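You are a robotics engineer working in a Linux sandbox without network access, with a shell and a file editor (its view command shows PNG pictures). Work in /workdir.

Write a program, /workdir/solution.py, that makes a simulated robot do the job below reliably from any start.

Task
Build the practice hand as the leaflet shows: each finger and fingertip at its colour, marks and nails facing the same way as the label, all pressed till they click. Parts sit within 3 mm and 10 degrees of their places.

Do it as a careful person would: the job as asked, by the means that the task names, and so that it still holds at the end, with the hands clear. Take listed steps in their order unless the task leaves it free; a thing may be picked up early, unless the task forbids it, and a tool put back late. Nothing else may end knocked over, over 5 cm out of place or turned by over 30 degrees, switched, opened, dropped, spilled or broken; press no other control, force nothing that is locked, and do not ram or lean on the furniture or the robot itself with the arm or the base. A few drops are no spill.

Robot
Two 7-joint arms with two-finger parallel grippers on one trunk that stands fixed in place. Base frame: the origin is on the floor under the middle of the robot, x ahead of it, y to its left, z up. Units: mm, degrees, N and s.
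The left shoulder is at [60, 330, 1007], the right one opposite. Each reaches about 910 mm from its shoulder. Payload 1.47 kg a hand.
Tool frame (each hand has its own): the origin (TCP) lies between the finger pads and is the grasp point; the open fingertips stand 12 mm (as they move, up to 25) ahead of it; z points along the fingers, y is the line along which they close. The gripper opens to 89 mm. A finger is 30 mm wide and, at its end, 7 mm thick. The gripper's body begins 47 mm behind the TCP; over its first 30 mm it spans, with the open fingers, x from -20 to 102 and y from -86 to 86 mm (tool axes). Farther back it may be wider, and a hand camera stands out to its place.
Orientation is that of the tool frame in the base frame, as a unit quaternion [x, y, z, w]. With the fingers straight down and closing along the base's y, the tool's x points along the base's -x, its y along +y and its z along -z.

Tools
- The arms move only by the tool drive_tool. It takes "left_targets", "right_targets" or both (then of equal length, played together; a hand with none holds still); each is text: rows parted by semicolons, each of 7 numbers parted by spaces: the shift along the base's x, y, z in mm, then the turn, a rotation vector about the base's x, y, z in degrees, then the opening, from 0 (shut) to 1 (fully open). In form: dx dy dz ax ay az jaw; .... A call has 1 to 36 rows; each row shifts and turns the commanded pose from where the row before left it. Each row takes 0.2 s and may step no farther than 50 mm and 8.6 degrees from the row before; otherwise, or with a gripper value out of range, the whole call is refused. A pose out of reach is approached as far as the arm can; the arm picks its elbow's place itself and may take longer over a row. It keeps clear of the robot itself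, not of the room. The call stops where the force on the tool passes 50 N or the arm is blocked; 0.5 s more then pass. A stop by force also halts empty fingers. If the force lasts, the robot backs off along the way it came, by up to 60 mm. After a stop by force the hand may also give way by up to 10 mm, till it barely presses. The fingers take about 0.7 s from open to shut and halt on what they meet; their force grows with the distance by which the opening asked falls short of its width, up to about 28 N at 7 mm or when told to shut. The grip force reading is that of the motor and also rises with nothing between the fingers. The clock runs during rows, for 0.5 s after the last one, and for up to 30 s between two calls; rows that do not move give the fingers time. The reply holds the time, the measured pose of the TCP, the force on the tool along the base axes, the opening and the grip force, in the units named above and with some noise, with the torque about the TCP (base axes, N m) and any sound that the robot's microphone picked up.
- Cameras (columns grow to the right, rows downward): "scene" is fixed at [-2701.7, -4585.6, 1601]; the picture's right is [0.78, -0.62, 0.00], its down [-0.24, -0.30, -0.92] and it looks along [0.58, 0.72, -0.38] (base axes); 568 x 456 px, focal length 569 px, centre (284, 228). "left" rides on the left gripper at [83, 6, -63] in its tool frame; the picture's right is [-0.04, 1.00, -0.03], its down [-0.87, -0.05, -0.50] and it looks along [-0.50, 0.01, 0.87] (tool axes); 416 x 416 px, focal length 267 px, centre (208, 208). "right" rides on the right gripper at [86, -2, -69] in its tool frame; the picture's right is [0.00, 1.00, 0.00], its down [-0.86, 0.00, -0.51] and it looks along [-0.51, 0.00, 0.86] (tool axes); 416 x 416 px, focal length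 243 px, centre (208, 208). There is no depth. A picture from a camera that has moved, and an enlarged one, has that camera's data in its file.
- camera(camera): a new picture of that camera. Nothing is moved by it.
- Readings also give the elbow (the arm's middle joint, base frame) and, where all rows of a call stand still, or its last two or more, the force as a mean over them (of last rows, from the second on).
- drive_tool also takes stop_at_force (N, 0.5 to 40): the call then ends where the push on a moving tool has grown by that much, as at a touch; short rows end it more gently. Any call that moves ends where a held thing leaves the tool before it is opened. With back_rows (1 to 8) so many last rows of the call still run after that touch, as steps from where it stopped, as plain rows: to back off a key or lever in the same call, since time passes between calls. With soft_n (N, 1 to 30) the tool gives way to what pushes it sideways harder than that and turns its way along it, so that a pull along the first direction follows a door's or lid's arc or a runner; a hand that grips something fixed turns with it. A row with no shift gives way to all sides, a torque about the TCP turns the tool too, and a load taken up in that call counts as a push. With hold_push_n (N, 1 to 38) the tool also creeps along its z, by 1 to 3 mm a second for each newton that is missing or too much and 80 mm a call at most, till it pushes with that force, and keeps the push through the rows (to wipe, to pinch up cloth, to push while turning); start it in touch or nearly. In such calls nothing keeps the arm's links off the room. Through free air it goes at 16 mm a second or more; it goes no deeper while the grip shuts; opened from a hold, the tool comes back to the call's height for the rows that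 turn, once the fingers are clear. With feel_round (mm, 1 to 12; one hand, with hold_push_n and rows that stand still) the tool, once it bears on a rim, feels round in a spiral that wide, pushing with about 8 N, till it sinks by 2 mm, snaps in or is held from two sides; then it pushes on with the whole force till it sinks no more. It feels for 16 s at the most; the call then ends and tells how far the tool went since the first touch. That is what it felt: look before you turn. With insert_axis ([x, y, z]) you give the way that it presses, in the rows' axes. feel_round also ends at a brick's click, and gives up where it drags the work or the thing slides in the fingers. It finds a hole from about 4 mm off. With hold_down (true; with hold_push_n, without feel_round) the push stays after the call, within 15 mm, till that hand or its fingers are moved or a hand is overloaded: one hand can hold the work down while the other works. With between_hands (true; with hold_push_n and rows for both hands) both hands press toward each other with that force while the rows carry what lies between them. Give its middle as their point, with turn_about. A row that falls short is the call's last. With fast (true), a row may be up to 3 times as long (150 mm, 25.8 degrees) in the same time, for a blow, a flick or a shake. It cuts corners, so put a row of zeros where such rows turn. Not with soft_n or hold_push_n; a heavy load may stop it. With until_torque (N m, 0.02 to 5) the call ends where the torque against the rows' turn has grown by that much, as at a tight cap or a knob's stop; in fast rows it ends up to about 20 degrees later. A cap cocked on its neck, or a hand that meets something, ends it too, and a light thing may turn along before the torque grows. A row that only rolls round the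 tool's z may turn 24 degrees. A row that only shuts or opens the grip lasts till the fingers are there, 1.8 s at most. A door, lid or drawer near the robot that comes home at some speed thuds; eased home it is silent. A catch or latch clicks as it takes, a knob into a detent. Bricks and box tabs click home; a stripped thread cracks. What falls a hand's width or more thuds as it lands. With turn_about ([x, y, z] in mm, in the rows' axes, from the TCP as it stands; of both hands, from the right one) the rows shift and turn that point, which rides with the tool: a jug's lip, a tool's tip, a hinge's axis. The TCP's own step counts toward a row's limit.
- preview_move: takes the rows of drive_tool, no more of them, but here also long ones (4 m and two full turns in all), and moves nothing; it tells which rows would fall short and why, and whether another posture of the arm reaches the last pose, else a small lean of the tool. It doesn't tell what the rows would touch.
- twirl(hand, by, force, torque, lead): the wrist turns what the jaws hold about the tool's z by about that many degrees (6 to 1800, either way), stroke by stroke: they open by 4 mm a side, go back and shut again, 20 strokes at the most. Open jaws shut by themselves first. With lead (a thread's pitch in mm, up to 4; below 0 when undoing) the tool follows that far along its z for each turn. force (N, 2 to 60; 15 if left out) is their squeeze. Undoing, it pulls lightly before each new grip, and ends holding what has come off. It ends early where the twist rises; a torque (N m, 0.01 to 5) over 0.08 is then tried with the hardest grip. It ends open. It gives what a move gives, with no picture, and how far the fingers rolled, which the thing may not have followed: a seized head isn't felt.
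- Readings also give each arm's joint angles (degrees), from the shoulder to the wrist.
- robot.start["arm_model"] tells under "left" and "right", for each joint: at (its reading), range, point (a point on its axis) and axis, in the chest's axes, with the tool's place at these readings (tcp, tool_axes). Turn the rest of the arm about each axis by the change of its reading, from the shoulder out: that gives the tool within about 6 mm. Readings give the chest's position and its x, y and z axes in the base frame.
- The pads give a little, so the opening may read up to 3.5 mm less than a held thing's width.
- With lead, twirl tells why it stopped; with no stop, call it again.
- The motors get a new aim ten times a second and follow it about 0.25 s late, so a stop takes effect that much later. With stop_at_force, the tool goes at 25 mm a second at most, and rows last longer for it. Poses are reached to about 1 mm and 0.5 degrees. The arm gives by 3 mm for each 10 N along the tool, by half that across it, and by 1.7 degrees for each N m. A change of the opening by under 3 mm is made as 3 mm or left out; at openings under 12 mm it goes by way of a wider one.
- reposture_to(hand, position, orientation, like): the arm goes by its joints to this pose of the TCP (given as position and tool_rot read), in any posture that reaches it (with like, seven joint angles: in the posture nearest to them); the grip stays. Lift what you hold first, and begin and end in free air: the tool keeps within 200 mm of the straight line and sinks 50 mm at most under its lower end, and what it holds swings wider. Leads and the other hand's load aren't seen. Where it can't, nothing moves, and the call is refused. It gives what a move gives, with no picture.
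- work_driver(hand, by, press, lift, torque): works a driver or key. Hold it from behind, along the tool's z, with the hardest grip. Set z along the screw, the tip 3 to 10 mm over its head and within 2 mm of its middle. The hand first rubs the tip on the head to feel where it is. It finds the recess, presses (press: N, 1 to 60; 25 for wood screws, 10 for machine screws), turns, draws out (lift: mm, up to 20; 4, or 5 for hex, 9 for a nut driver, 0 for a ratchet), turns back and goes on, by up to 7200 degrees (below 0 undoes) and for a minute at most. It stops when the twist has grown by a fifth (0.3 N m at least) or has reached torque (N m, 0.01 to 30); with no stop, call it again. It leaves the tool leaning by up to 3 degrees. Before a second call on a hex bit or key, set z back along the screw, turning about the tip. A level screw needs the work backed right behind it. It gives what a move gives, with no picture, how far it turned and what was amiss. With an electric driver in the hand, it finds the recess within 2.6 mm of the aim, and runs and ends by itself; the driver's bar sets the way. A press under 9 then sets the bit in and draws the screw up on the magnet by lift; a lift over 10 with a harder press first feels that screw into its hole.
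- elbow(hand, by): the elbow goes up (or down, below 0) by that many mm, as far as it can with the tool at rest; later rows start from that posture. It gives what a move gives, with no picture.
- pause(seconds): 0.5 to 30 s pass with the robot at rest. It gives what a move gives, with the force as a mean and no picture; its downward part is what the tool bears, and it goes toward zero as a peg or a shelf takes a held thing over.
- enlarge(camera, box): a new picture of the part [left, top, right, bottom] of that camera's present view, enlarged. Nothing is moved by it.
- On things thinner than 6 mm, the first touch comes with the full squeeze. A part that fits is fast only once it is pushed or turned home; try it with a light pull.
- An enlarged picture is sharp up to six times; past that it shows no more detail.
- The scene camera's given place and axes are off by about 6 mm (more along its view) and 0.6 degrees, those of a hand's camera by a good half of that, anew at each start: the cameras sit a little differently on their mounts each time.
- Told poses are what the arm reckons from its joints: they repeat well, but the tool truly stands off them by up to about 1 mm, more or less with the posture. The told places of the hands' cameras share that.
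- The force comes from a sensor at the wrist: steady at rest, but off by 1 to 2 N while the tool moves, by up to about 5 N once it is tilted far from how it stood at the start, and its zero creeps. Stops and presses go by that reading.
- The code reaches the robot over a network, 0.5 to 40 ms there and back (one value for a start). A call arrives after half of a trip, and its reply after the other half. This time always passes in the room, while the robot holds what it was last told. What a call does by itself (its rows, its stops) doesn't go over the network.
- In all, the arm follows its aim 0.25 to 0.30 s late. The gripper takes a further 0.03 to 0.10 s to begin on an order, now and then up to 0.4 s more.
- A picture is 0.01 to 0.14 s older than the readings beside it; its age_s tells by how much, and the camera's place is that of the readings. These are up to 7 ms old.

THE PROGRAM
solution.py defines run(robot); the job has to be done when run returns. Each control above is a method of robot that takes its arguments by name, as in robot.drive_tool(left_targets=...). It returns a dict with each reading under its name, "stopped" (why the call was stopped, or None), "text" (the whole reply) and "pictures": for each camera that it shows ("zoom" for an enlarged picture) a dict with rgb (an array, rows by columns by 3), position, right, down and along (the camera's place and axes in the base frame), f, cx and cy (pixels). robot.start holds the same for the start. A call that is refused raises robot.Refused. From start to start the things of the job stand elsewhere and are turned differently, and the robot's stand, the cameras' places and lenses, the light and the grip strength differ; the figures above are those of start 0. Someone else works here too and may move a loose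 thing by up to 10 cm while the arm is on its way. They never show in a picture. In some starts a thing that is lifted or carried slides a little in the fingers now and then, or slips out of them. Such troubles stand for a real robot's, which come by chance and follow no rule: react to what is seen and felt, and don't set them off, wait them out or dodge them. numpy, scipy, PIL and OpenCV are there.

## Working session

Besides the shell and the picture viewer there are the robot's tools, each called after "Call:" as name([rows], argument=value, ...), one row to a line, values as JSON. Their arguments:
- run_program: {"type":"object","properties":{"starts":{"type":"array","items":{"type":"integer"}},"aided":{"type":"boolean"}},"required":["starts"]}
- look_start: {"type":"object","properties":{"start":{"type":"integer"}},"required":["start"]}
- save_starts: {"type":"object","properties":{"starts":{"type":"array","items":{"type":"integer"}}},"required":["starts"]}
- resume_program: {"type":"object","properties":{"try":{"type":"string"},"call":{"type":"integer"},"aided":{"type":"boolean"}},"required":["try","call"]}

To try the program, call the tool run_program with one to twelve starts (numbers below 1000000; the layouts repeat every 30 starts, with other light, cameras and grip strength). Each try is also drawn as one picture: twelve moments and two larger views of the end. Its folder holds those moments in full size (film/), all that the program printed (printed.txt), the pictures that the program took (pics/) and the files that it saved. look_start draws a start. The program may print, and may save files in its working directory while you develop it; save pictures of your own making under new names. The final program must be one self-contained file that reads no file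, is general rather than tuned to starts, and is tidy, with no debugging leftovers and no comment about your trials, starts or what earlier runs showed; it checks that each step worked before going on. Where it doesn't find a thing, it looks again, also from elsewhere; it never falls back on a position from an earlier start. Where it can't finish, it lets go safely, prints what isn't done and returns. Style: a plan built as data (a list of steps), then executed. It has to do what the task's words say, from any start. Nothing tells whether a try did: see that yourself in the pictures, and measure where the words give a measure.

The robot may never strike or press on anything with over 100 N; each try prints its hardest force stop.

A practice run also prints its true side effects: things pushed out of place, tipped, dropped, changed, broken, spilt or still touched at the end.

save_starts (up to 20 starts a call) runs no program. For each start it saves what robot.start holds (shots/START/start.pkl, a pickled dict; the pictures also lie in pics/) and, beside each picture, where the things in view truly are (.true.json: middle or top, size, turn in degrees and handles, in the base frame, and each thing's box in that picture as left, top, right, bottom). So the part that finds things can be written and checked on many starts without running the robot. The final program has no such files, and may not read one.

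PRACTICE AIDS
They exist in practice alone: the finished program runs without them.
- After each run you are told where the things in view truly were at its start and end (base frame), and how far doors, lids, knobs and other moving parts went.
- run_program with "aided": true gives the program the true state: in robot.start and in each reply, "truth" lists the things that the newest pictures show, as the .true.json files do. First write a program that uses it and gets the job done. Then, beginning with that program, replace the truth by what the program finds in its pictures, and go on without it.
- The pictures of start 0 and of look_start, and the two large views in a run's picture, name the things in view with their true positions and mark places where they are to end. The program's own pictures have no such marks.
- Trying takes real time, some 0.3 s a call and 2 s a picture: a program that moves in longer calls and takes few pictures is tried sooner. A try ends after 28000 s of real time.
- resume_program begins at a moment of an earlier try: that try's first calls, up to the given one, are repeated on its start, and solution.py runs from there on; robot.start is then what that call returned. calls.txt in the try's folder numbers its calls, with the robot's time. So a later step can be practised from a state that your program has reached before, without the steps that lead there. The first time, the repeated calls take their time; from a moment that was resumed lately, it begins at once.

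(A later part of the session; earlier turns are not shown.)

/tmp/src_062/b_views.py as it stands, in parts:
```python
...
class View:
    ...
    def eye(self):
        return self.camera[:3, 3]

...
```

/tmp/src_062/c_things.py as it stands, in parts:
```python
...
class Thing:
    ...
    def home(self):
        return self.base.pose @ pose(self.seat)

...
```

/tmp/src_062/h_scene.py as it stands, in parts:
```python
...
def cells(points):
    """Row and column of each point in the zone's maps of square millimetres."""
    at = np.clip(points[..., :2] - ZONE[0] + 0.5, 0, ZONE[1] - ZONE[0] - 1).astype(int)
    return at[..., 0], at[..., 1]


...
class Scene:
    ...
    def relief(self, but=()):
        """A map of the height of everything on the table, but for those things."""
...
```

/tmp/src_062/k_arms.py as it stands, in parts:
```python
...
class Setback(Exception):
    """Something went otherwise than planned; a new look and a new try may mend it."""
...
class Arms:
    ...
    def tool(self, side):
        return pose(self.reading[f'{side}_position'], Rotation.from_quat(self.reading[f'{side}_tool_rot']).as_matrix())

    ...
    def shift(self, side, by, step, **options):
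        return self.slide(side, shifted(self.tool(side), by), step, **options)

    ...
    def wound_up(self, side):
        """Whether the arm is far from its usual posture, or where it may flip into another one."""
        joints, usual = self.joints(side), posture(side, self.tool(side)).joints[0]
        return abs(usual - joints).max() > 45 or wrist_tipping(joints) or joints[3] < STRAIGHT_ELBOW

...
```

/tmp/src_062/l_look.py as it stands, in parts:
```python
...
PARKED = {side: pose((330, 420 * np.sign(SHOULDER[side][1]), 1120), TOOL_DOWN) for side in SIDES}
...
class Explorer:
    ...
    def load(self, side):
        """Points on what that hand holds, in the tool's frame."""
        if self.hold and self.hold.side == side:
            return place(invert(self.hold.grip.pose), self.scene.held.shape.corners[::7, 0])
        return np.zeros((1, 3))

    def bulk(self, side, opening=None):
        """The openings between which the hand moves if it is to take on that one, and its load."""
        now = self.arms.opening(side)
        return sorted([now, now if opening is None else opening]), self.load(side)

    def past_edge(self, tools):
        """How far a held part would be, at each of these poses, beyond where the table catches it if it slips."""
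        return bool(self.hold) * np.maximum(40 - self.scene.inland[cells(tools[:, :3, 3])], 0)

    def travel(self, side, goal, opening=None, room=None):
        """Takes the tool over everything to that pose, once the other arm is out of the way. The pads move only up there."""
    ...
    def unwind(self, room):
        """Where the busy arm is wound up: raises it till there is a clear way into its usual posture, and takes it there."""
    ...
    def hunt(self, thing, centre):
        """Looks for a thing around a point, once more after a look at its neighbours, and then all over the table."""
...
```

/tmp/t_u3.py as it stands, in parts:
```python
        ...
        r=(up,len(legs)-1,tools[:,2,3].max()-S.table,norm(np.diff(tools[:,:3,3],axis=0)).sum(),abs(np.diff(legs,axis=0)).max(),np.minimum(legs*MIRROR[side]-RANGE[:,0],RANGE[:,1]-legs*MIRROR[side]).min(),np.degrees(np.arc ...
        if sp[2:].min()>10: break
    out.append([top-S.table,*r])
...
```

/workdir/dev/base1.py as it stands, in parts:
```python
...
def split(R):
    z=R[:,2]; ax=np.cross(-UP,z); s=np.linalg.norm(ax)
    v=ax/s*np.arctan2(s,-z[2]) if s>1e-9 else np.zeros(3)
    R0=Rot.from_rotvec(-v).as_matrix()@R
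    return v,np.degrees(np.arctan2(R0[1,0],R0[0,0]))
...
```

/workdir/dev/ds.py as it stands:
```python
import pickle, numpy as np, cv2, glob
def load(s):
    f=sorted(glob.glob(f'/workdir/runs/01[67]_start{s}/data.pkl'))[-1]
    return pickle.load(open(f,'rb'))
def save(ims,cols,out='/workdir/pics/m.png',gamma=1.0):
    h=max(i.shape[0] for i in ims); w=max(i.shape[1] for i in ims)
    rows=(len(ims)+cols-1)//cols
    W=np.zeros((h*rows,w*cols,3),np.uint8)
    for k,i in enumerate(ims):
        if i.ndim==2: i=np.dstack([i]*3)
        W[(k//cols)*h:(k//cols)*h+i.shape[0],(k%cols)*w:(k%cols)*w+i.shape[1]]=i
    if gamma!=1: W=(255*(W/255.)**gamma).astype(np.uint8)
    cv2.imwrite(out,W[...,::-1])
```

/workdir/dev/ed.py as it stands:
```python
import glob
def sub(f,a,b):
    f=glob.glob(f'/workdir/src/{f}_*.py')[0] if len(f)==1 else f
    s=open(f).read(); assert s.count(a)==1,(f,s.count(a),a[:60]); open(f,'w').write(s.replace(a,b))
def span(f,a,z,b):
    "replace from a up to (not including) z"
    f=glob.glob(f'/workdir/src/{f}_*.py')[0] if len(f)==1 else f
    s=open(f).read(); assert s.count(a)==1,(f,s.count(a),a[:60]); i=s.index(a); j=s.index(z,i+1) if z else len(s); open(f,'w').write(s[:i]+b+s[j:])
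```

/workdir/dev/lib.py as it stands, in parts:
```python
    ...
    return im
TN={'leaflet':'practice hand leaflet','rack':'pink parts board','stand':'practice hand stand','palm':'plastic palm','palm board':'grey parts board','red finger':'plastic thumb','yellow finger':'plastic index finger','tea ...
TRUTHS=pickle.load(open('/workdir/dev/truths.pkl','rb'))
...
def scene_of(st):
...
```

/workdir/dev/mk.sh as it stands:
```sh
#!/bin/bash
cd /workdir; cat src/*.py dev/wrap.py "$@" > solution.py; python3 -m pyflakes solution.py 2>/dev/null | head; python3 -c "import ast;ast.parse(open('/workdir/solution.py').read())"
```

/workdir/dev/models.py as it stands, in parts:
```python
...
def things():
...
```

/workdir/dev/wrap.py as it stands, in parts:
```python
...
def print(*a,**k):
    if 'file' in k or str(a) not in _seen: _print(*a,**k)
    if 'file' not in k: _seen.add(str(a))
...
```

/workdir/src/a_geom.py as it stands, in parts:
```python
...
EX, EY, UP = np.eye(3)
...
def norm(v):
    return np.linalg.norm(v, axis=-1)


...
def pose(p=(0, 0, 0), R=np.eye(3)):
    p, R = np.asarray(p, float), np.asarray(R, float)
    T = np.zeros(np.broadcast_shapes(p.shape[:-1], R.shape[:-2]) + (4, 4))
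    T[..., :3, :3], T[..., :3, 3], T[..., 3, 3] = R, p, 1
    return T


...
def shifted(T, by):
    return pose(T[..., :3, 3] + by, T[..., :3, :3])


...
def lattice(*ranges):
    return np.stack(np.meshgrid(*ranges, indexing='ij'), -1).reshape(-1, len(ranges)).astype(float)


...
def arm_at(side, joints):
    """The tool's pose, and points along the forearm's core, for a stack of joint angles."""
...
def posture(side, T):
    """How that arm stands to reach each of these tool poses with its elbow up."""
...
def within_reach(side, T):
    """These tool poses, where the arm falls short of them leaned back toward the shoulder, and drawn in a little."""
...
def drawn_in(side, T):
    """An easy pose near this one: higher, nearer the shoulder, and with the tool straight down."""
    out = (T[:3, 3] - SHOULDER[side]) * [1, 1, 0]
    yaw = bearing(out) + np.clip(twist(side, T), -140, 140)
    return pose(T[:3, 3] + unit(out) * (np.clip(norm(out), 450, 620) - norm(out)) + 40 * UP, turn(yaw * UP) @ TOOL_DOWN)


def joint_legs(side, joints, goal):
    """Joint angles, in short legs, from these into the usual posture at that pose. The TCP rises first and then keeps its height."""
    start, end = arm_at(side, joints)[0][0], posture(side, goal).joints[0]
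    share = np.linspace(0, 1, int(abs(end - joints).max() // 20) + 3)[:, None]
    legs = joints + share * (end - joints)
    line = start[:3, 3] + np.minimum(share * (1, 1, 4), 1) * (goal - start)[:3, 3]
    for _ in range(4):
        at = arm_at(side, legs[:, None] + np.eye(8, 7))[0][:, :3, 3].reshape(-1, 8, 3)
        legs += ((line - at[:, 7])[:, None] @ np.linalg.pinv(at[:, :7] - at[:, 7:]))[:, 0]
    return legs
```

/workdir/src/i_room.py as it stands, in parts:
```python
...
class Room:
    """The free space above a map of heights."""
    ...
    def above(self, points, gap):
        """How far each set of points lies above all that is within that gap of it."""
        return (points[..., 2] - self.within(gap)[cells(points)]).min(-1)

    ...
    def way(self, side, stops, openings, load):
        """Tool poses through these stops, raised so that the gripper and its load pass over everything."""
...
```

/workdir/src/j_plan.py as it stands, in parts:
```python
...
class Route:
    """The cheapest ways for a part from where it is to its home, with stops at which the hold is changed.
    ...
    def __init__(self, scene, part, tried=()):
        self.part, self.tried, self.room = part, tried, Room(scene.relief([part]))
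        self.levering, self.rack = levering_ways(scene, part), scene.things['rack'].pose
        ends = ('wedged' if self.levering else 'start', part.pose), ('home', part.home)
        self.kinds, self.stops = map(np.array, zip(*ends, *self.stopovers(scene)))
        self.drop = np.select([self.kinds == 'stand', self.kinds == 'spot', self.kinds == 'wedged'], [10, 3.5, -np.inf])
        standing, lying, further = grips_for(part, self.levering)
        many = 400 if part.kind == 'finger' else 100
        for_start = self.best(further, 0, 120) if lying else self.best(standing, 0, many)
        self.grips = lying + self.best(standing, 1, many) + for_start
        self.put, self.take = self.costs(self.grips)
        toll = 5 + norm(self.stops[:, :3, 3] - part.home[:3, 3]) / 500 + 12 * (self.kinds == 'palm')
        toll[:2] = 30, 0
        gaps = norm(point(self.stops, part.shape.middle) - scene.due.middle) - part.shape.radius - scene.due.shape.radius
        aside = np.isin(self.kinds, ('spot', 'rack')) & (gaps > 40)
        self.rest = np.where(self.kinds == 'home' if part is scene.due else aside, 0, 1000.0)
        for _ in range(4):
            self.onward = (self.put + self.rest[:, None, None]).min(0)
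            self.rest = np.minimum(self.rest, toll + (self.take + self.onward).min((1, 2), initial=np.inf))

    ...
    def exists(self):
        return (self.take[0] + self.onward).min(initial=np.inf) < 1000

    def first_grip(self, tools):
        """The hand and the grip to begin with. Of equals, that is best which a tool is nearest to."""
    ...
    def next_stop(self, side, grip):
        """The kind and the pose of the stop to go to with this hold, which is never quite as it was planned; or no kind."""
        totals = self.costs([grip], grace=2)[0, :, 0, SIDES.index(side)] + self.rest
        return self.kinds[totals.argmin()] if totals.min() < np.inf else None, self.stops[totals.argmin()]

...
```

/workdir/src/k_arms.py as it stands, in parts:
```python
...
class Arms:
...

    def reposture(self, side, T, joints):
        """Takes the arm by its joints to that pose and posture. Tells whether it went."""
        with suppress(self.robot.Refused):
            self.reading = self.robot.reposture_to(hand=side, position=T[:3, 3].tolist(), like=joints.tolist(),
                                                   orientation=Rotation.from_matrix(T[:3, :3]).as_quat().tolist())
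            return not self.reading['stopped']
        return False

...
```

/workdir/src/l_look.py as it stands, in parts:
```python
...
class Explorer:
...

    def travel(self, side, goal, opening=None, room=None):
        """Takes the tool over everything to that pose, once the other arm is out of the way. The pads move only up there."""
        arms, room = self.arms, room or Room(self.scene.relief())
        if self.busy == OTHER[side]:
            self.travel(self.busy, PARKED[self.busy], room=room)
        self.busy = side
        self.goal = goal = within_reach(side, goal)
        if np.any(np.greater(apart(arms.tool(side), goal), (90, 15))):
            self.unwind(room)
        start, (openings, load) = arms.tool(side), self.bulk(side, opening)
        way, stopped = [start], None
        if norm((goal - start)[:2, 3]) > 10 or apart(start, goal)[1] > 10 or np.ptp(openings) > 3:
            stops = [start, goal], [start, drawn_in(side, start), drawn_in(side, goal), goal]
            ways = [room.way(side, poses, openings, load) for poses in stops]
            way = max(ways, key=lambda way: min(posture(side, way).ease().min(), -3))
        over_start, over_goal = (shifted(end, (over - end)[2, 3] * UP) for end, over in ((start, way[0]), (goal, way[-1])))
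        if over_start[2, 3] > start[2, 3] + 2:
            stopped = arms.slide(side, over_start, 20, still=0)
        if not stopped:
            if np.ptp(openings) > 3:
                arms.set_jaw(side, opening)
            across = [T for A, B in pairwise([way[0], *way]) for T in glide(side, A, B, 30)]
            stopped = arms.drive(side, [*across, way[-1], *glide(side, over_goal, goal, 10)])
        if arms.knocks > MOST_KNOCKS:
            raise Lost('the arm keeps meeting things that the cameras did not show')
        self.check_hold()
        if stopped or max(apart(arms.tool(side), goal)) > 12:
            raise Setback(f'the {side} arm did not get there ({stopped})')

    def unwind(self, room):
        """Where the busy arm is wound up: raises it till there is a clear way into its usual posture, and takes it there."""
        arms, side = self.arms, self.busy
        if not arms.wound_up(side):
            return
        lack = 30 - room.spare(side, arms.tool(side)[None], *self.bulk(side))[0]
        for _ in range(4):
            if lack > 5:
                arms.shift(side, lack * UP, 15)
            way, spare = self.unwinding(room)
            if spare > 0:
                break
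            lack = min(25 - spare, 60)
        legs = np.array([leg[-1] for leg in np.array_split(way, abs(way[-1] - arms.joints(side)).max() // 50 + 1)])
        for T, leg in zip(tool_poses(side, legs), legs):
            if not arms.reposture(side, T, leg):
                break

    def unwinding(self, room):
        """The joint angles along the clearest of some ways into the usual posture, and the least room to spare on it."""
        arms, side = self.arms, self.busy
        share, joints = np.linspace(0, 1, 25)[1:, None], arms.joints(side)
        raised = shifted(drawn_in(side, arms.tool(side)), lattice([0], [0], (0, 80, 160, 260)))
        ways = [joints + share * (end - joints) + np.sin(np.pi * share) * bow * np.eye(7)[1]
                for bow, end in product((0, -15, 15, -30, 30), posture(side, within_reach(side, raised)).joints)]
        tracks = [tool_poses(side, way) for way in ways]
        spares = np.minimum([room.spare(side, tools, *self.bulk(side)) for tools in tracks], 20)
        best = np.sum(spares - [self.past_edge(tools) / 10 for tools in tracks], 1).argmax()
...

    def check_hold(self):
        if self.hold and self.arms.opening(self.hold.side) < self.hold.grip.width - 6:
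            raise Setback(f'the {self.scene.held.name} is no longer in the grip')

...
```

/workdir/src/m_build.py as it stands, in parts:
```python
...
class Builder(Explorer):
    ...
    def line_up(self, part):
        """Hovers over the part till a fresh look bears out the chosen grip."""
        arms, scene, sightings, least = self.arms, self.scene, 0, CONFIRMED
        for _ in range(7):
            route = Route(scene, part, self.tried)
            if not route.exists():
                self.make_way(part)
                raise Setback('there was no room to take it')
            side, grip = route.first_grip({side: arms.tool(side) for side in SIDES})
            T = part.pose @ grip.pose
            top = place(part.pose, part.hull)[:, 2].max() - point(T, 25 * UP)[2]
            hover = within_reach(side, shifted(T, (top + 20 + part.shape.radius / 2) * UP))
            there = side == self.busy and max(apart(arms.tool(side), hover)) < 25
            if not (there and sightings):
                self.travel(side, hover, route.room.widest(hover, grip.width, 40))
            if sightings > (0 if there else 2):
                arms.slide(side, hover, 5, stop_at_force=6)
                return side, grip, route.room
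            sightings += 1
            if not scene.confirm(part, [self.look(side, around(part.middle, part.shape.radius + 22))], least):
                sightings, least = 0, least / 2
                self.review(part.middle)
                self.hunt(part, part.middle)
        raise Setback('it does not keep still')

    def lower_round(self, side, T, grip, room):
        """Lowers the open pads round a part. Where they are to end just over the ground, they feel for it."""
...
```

```bash
cd /workdir; export OMP_NUM_THREADS=1; cat > /tmp/t_u4.py <<'F'
exec(open('/workdir/dev/lib.py').read())
cases=pickle.load(open('/workdir/dev/unw.pkl','rb'))
def joint_legs(side, joints, goal,n,cap):
    start, end = arm_at(side, joints)[0][0], posture(side, goal).joints[0]
    share = np.linspace(0, 1, int(abs(end - joints).max() // 20) + 3)[:, None]
    legs = joints + share * (end - joints)
    line = start[:3, 3] + np.minimum(share * (1, 1, 4), 1) * (goal - start)[:3, 3]
    for _ in range(n):
        at = arm_at(side, legs[:, None] + np.eye(8, 7))[0][:, :3, 3].reshape(-1, 8, 3)
        legs += np.clip((line - at[:, 7])[:, None] @ np.linalg.pinv(at[:, :7] - at[:, 7:]),-cap,cap)[:, 0]
    return legs
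for n,cap in (0,1),(4,99),(4,4),(4,6),(6,4),(8,4):
  out=[];fl=[]
  for f,side,joints,top in cases:
    T=arm_at(side,joints)[0][0]
    legs=joint_legs(side,joints,within_reach(side,drawn_in(side,T)),n,cap)
    tools,fore=arm_at(side,np.linspace(legs[:-1],legs[1:],4,axis=1)[:,1:])
    (fl if joints[1]<0 else out).append((tools[:,2,3].max()-760,tools[:,2,3].min()-T[2,3],norm(np.diff(tools[:,:3,3],axis=0)).sum(),abs(np.diff(legs,axis=0)).max()))
  print(n,cap,len(out),np.percentile(out,[0,50,90,100],axis=0).astype(int).tolist(),len(fl),np.percentile(fl,[0,50,100],axis=0).astype(int).tolist())
F
python3 /tmp/t_u4.py
```

```text
0 1 78 [[93, -139, 46, 11], [109, -15, 147, 14], [124, 5, 237, 16], [270, 9, 333, 17]] 14 [[206, 26, 225, 14], [470, 39, 778, 16], [720, 40, 1418, 17]]
4 99 78 [[93, 5, 33, 11], [110, 7, 50, 15], [123, 10, 94, 18], [270, 13, 178, 24]] 14 [[111, -3, 54, 20], [275, 6, 459, 76], [438, 9, 934, 103]]
4 4 78 [[93, -66, 33, 11], [110, 8, 51, 16], [123, 10, 125, 23], [270, 13, 402, 43]] 14 [[110, 1, 52, 19], [270, 6, 402, 32], [564, 9, 1098, 46]]
4 6 78 [[93, -5, 33, 11], [110, 8, 50, 15], [123, 10, 103, 21], [270, 13, 178, 42]] 14 [[110, 1, 53, 19], [224, 6, 348, 40], [513, 9, 891, 58]]
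6 4 78 [[93, 5, 33, 11], [110, 8, 50, 16], [123, 11, 103, 23], [270, 13, 184, 49]] 14 [[110, 1, 52, 19], [226, 6, 347, 40], [512, 9, 911, 61]]
8 4 78 [[93, 5, 33, 11], [110, 8, 50, 16], [123, 11, 95, 23], [270, 13, 178, 50]] 14 [[110, 1, 52, 19], [232, 6, 343, 52], [468, 9, 825, 77]]
```

```bash
cd /workdir; cat > /tmp/t_fl.py <<'F'
import glob,re,numpy as np
n=0;m=0
for d in sorted(glob.glob('runs/05[68]*')+glob.glob('runs/06[2-9]*')):
    try: TR=open(d+'/trace.txt').read().splitlines()
    except: continue
    last={}
    for l in TR:
        s=l.split()[2]; a=[np.array(x.replace(',',' ').split(),float) for x in re.findall(r'\[([^\]]*)\]',l)]
        if s in last:
            p=last[s]; fl=lambda j: j[1]<-25 and abs(j[2])>80
            if fl(a[1]) and not fl(p[1]):
                n+=1; park=abs(p[0][0]-330)<5; m+=park
                if n<14 or not park: print(d[5:],l.split()[:3],p[0].astype(int),p[1].astype(int),'->',a[0].astype(int),a[1].astype(int))
        last[s]=a
print(n,m)
F
python3 /tmp/t_fl.py | tail -70
```

```text
056_start112 ['702', 'drive', 'right'] [ 443 -440  955] [  24  -16  -36  132  -14   62 -104] -> [ 382 -553  924] [  38  -27  -85  131   10   63 -156]
056_start113 ['237', 'drive', 'left'] [ 330  420 1120] [-57 -41  23 123  15  95 -37] -> [697 -75 908] [-120  -59  128   61   47   58  -10]
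056_start113 ['249', 'drive', 'left'] [ 566  -31 1390] [-82 -16  98  66  35  59  -5] -> [720  75 912] [-122  -51  123   79   54   55  -29]
056_start115 ['409', 'drive', 'left'] [ 330  421 1119] [-22 -36   2 124   2  92 -20] -> [ 528 -184  825] [-94 -56 132  82  24  42  67]
056_start117 ['429', 'drive', 'left'] [ 330  420 1119] [-34 -37  10 124   6  93 -26] -> [ 519 -223  827] [-76 -70 122  96  44   7  28]
056_start117 ['499', 'drive', 'right'] [ 331 -419 1119] [  4 -37 -14 123  -8  94  -8] -> [ 513 -133  824] [-69 -52 107 138 -42  15 124]
058_start140 ['436', 'drive', 'left'] [ 526  293 1016] [ -29   -2   33  111    1   71 -132] -> [564 110 824] [-93 -51 128 143  19 -39  42]
058_start147 ['424', 'drive', 'left'] [ 329  419 1119] [-20 -36   1 124   0  92 -19] -> [ 517 -225  827] [-80 -63 126  98  15   4  50]
058_start147 ['471', 'drive', 'right'] [ 329 -419 1119] [ -7 -37  -7 124  -4  93 -13] -> [ 513 -135  825] [-65 -61 106 141 -11   9  99]
058_start149 ['357', 'drive', 'right'] [ 330 -419 1120] [  6 -38 -15 123  -9  94  -7] -> [ 584 -191  824] [ 120  -67 -109  145   10  -38  -79]
062_start153 ['551', 'drive', 'left'] [ 329  420 1119] [-21 -36   2 124   1  92 -20] -> [ 543 -255  827] [-90 -63 133  92   9  -3  34]
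062_start153 ['611', 'drive', 'right'] [ 485 -473 1160] [-20  -3   2  88   0  95 -18] -> [ 510 -197  827] [-67 -63 102 152 -18  -7 100]
062_start154 ['656', 'drive', 'right'] [ 209 -523 1108] [-101  -57   17  135   29   98   34] -> [ 697 -486  960] [-148  -43  112   90   60   63   32]
062_start155 ['289', 'drive', 'left'] [ 468 -111 1434] [-86 -25  94  47  44  76 132] -> [677 210 958] [-142  -50  122   64   47   93   43]
062_start155 ['296', 'drive', 'left'] [ 557  185 1349] [-109  -19   93   53   36   99   52] -> [671 211 959] [-134  -50  112   72   53   90   55]
21 14
```

```bash
cd /workdir; export OMP_NUM_THREADS=1; cat > /tmp/e2.py <<'F'
exec(open('/workdir/dev/ed.py').read())
span('a','def joint_legs(',None,'''def joint_legs(side, joints, goal):
    """Joint angles that lead in short legs from these to the usual posture at that pose.

    Where the joints allow it without a leap, the TCP rises first and then keeps to a level line."""
    start, end = arm_at(side, joints)[0][0], posture(side, goal).joints[0]
    share = np.linspace(0, 1, int(abs(end - joints).max() // 28) + 3)[:, None]
    legs = plain = joints + share * (end - joints)
    line = start[:3, 3] + np.minimum(share * (1, 1, 4), 1) * (goal - start)[:3, 3]
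    for _ in range(4):
        at = arm_at(side, legs[:, None] + np.eye(8, 7))[0][:, :3, 3].reshape(-1, 8, 3)
        legs = legs + ((line - at[:, 7])[:, None] @ np.linalg.pinv(at[:, :7] - at[:, 7:]))[:, 0]
    return legs if abs(np.diff(legs, axis=0)).max() < 42 else plain
''')
span('l','    def unwind(self, room):','    def check_hold','''    def unwind(self, room):
        """Where the busy arm is wound up: raises it till there is a clear way into its usual posture, and takes it there."""
        arms, side = self.arms, self.busy
        if not arms.wound_up(side):
            return
        lack = 30 - room.spare(side, arms.tool(side)[None], *self.bulk(side))[0]
        for _ in range(4):
            if lack > 5:
                arms.shift(side, lack * UP, 15)
            legs, spare = self.unwinding(room)
            if spare > 5:
                break
            lack = min(25 - spare, 60)
        for T, leg in zip(arm_at(side, legs)[0], legs):
            if not arms.reposture(side, T, leg):
                break

    def unwinding(self, room):
        """The legs of the lowest clear way into the usual posture, or else of the clearest one, and the room to spare on it."""
        side, joints, ways = self.busy, self.arms.joints(self.busy), []
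        for goal in shifted(drawn_in(side, self.arms.tool(side)), lattice([0], [0], (0, 30, 60, 100, 160, 260))):
            legs = joint_legs(side, joints, within_reach(side, goal))
            tools, forearm = arm_at(side, np.linspace(legs[:-1], legs[1:], 5)[1:])
            ways.append((legs[1:], room.spare(side, tools, *self.bulk(side), forearm).min()))
        return max(ways, key=lambda way: min(way[1], 14))

''')
sub('k','''    def reposture(self, side, T, joints):''','''    def turned_over(self, side):
        """Whether the shoulder has turned over, which takes a wide swing to undo."""
        return abs(self.joints(side)[2]) > 90

    def reposture(self, side, T, joints):''')
sub('m','''                self.hunt(part, part.middle)
        raise Setback('it does not keep still')''','''                self.hunt(part, part.middle)
            elif sightings == 1 and arms.turned_over(side):
                self.unwind(Room(scene.relief()))
        raise Setback('it does not keep still')''')
F
python3 /tmp/e2.py; grep -n "past_edge\|tool_poses" src/*.py; sed -i 's/if sp\[2:\].min()>10/if sp.min()>14/' /tmp/t_u3.py; python3 /tmp/t_u3.py
```

```text
src/l_look.py:68:    def past_edge(self, tools):
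src/l_look.py:151:        cost += 5 * self.past_edge(tools)
right 2.2737367544323206e-13
left 2.2737367544323206e-13
right 2.2737367544323206e-13
9 [196 260   6 369 267  26  13  73 -29 -43 -29]
10 [193 260   6 365 265  26  13  72 -55 -61 -55]
15 [275   0   5 141 105  38  39  54  47  36  47]
18 [378 160   5 274 160  30  59  42  19 -11  19]
36 [365 100   3 211 160  23  59  48  32  42  32]
40 [220 260   6 369 266  26  13  72 -29 -37 -29]
42 [386 160   6 259 173  28  46  58  76 -58  76]
50 [283 100   6 218 169  24  23  65  24  34  24]
59 [363   0   5 102  70  30  27  58  43  30  43]
63 [326 100   4 214 110  22  65  38  15 -29  15]
65 [289 160   5 268 189  21  48  61  68  38  68]
71 [623 260   6 407 370  39  34  69 110  34 110]
75 [357 260   6 397 299  25  53  61  21  11  21]
82 [266 100   5 200 115  19  38  58  31  33  31]
old up legs top path step range lean spare spare0 spareusual
[[  87    0    3   98   35   15    5    2  -55  -61  -55]
 [ 192    0    4  107   49   18   34   48   34   25   34]
 [ 265    0    5  112   61   21   46   56   40   33   40]
 [ 365    0    6  144  122   23   58   59   46   36   46]
 [ 380  100    6  369  363   26   64   65   61   39   61]
 [ 676  260    8  722 1391   39   80   79  110   44  110]]
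```

```bash
cd /workdir; export OMP_NUM_THREADS=1; cat > /tmp/e3.py <<'F'
exec(open('/workdir/dev/ed.py').read())
sub('j','''        toll = 5 + norm(self.stops[:, :3, 3] - part.home[:3, 3]) / 500 + 12 * (self.kinds == 'palm')
''','''        places = self.stops[:, :3, 3]
        detour, climb = norm(places - places[:2, None]).sum(0), -self.room.above(np.linspace(places[0], places, 30, axis=1), 40)
        toll = 5 + detour / 400 + climb / 60 + 12 * (self.kinds == 'palm')
''')
span('l','    def past_edge(self, tools):','    def travel(','')
sub('l','''        cost += 5 * self.past_edge(tools)
''','''        # A held part is kept over the table, which catches it if it slips.
        cost += 5 * bool(self.hold) * np.maximum(40 - self.scene.inland[cells(tools[:, :3, 3])], 0)
''')
F
python3 /tmp/e3.py; cat > /tmp/t_r.py <<'F'
exec(open('/workdir/dev/lib.py').read())
for r,n in (('062_start157','purple tip'),('062_start157','pink tip'),('062_start154','pink tip'),('062_start150','palm'),('062_start153','red finger')):
    S=scene_of(pickle.load(open(f'/workdir/runs/{r}/s_{n.replace(" ","_")}.pkl','rb'))); p=S.due=S.things[n]; t=time.time(); R=Route(S,p)
    side,g=R.first_grip(PARKED); k,T=R.next_stop(side,g); print(r,n,R.exists(),p.middle,k,T[:3,3],p.home[:3,3],'%.1fs'%(time.time()-t))
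F
python3 /tmp/t_r.py; dev/mk.sh; cat src/*.py > /tmp/final.py; python3 dev/lint.py /tmp/final.py
```

```text
062_start157 purple tip True [568.33  -8.24 772.15] spot [540.   110.   757.66] [623.19 187.21 948.05] 0.8s
062_start157 pink tip True [ 569.9  -116.43  771.5 ] spot [540.   110.   757.66] [632.22 165.27 932.74] 1.1s
062_start154 pink tip True [513.26 -63.39 780.98] spot [655.16  -6.25 775.46] [562.13  95.59 941.41] 1.1s
062_start150 palm True [688.15 432.11 776.43] stand [630.38 218.88 780.53] [630.38 218.88 780.53] 0.4s
062_start153 red finger True [ 596.77 -294.43  777.19] spot [ 597.28 -468.38  770.52] [603.22 -72.26 853.16] 0.7s
unused def run
shadows __init__ climb
2379 lines 123957 bytes {120: 63, 130: 5, 135: 3, 140: 0}
no doc: ['__init__']
```

```bash
cd /workdir; sed -i 's/detour, climb = /detour, hurdle = /; s/detour \/ 400 + climb \/ 60/detour \/ 400 + hurdle \/ 60/' src/j_plan.py; dev/mk.sh; cat src/*.py > /tmp/final.py; python3 dev/lint.py /tmp/final.py; rm -rf /tmp/src_063; cp -r src /tmp/src_063; df -h /workdir | tail -1
```

```text
unused def run
2379 lines 123959 bytes {120: 63, 130: 5, 135: 3, 140: 0}
no doc: ['__init__']
/dev/vda        252G   24G   59G  29% /
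```

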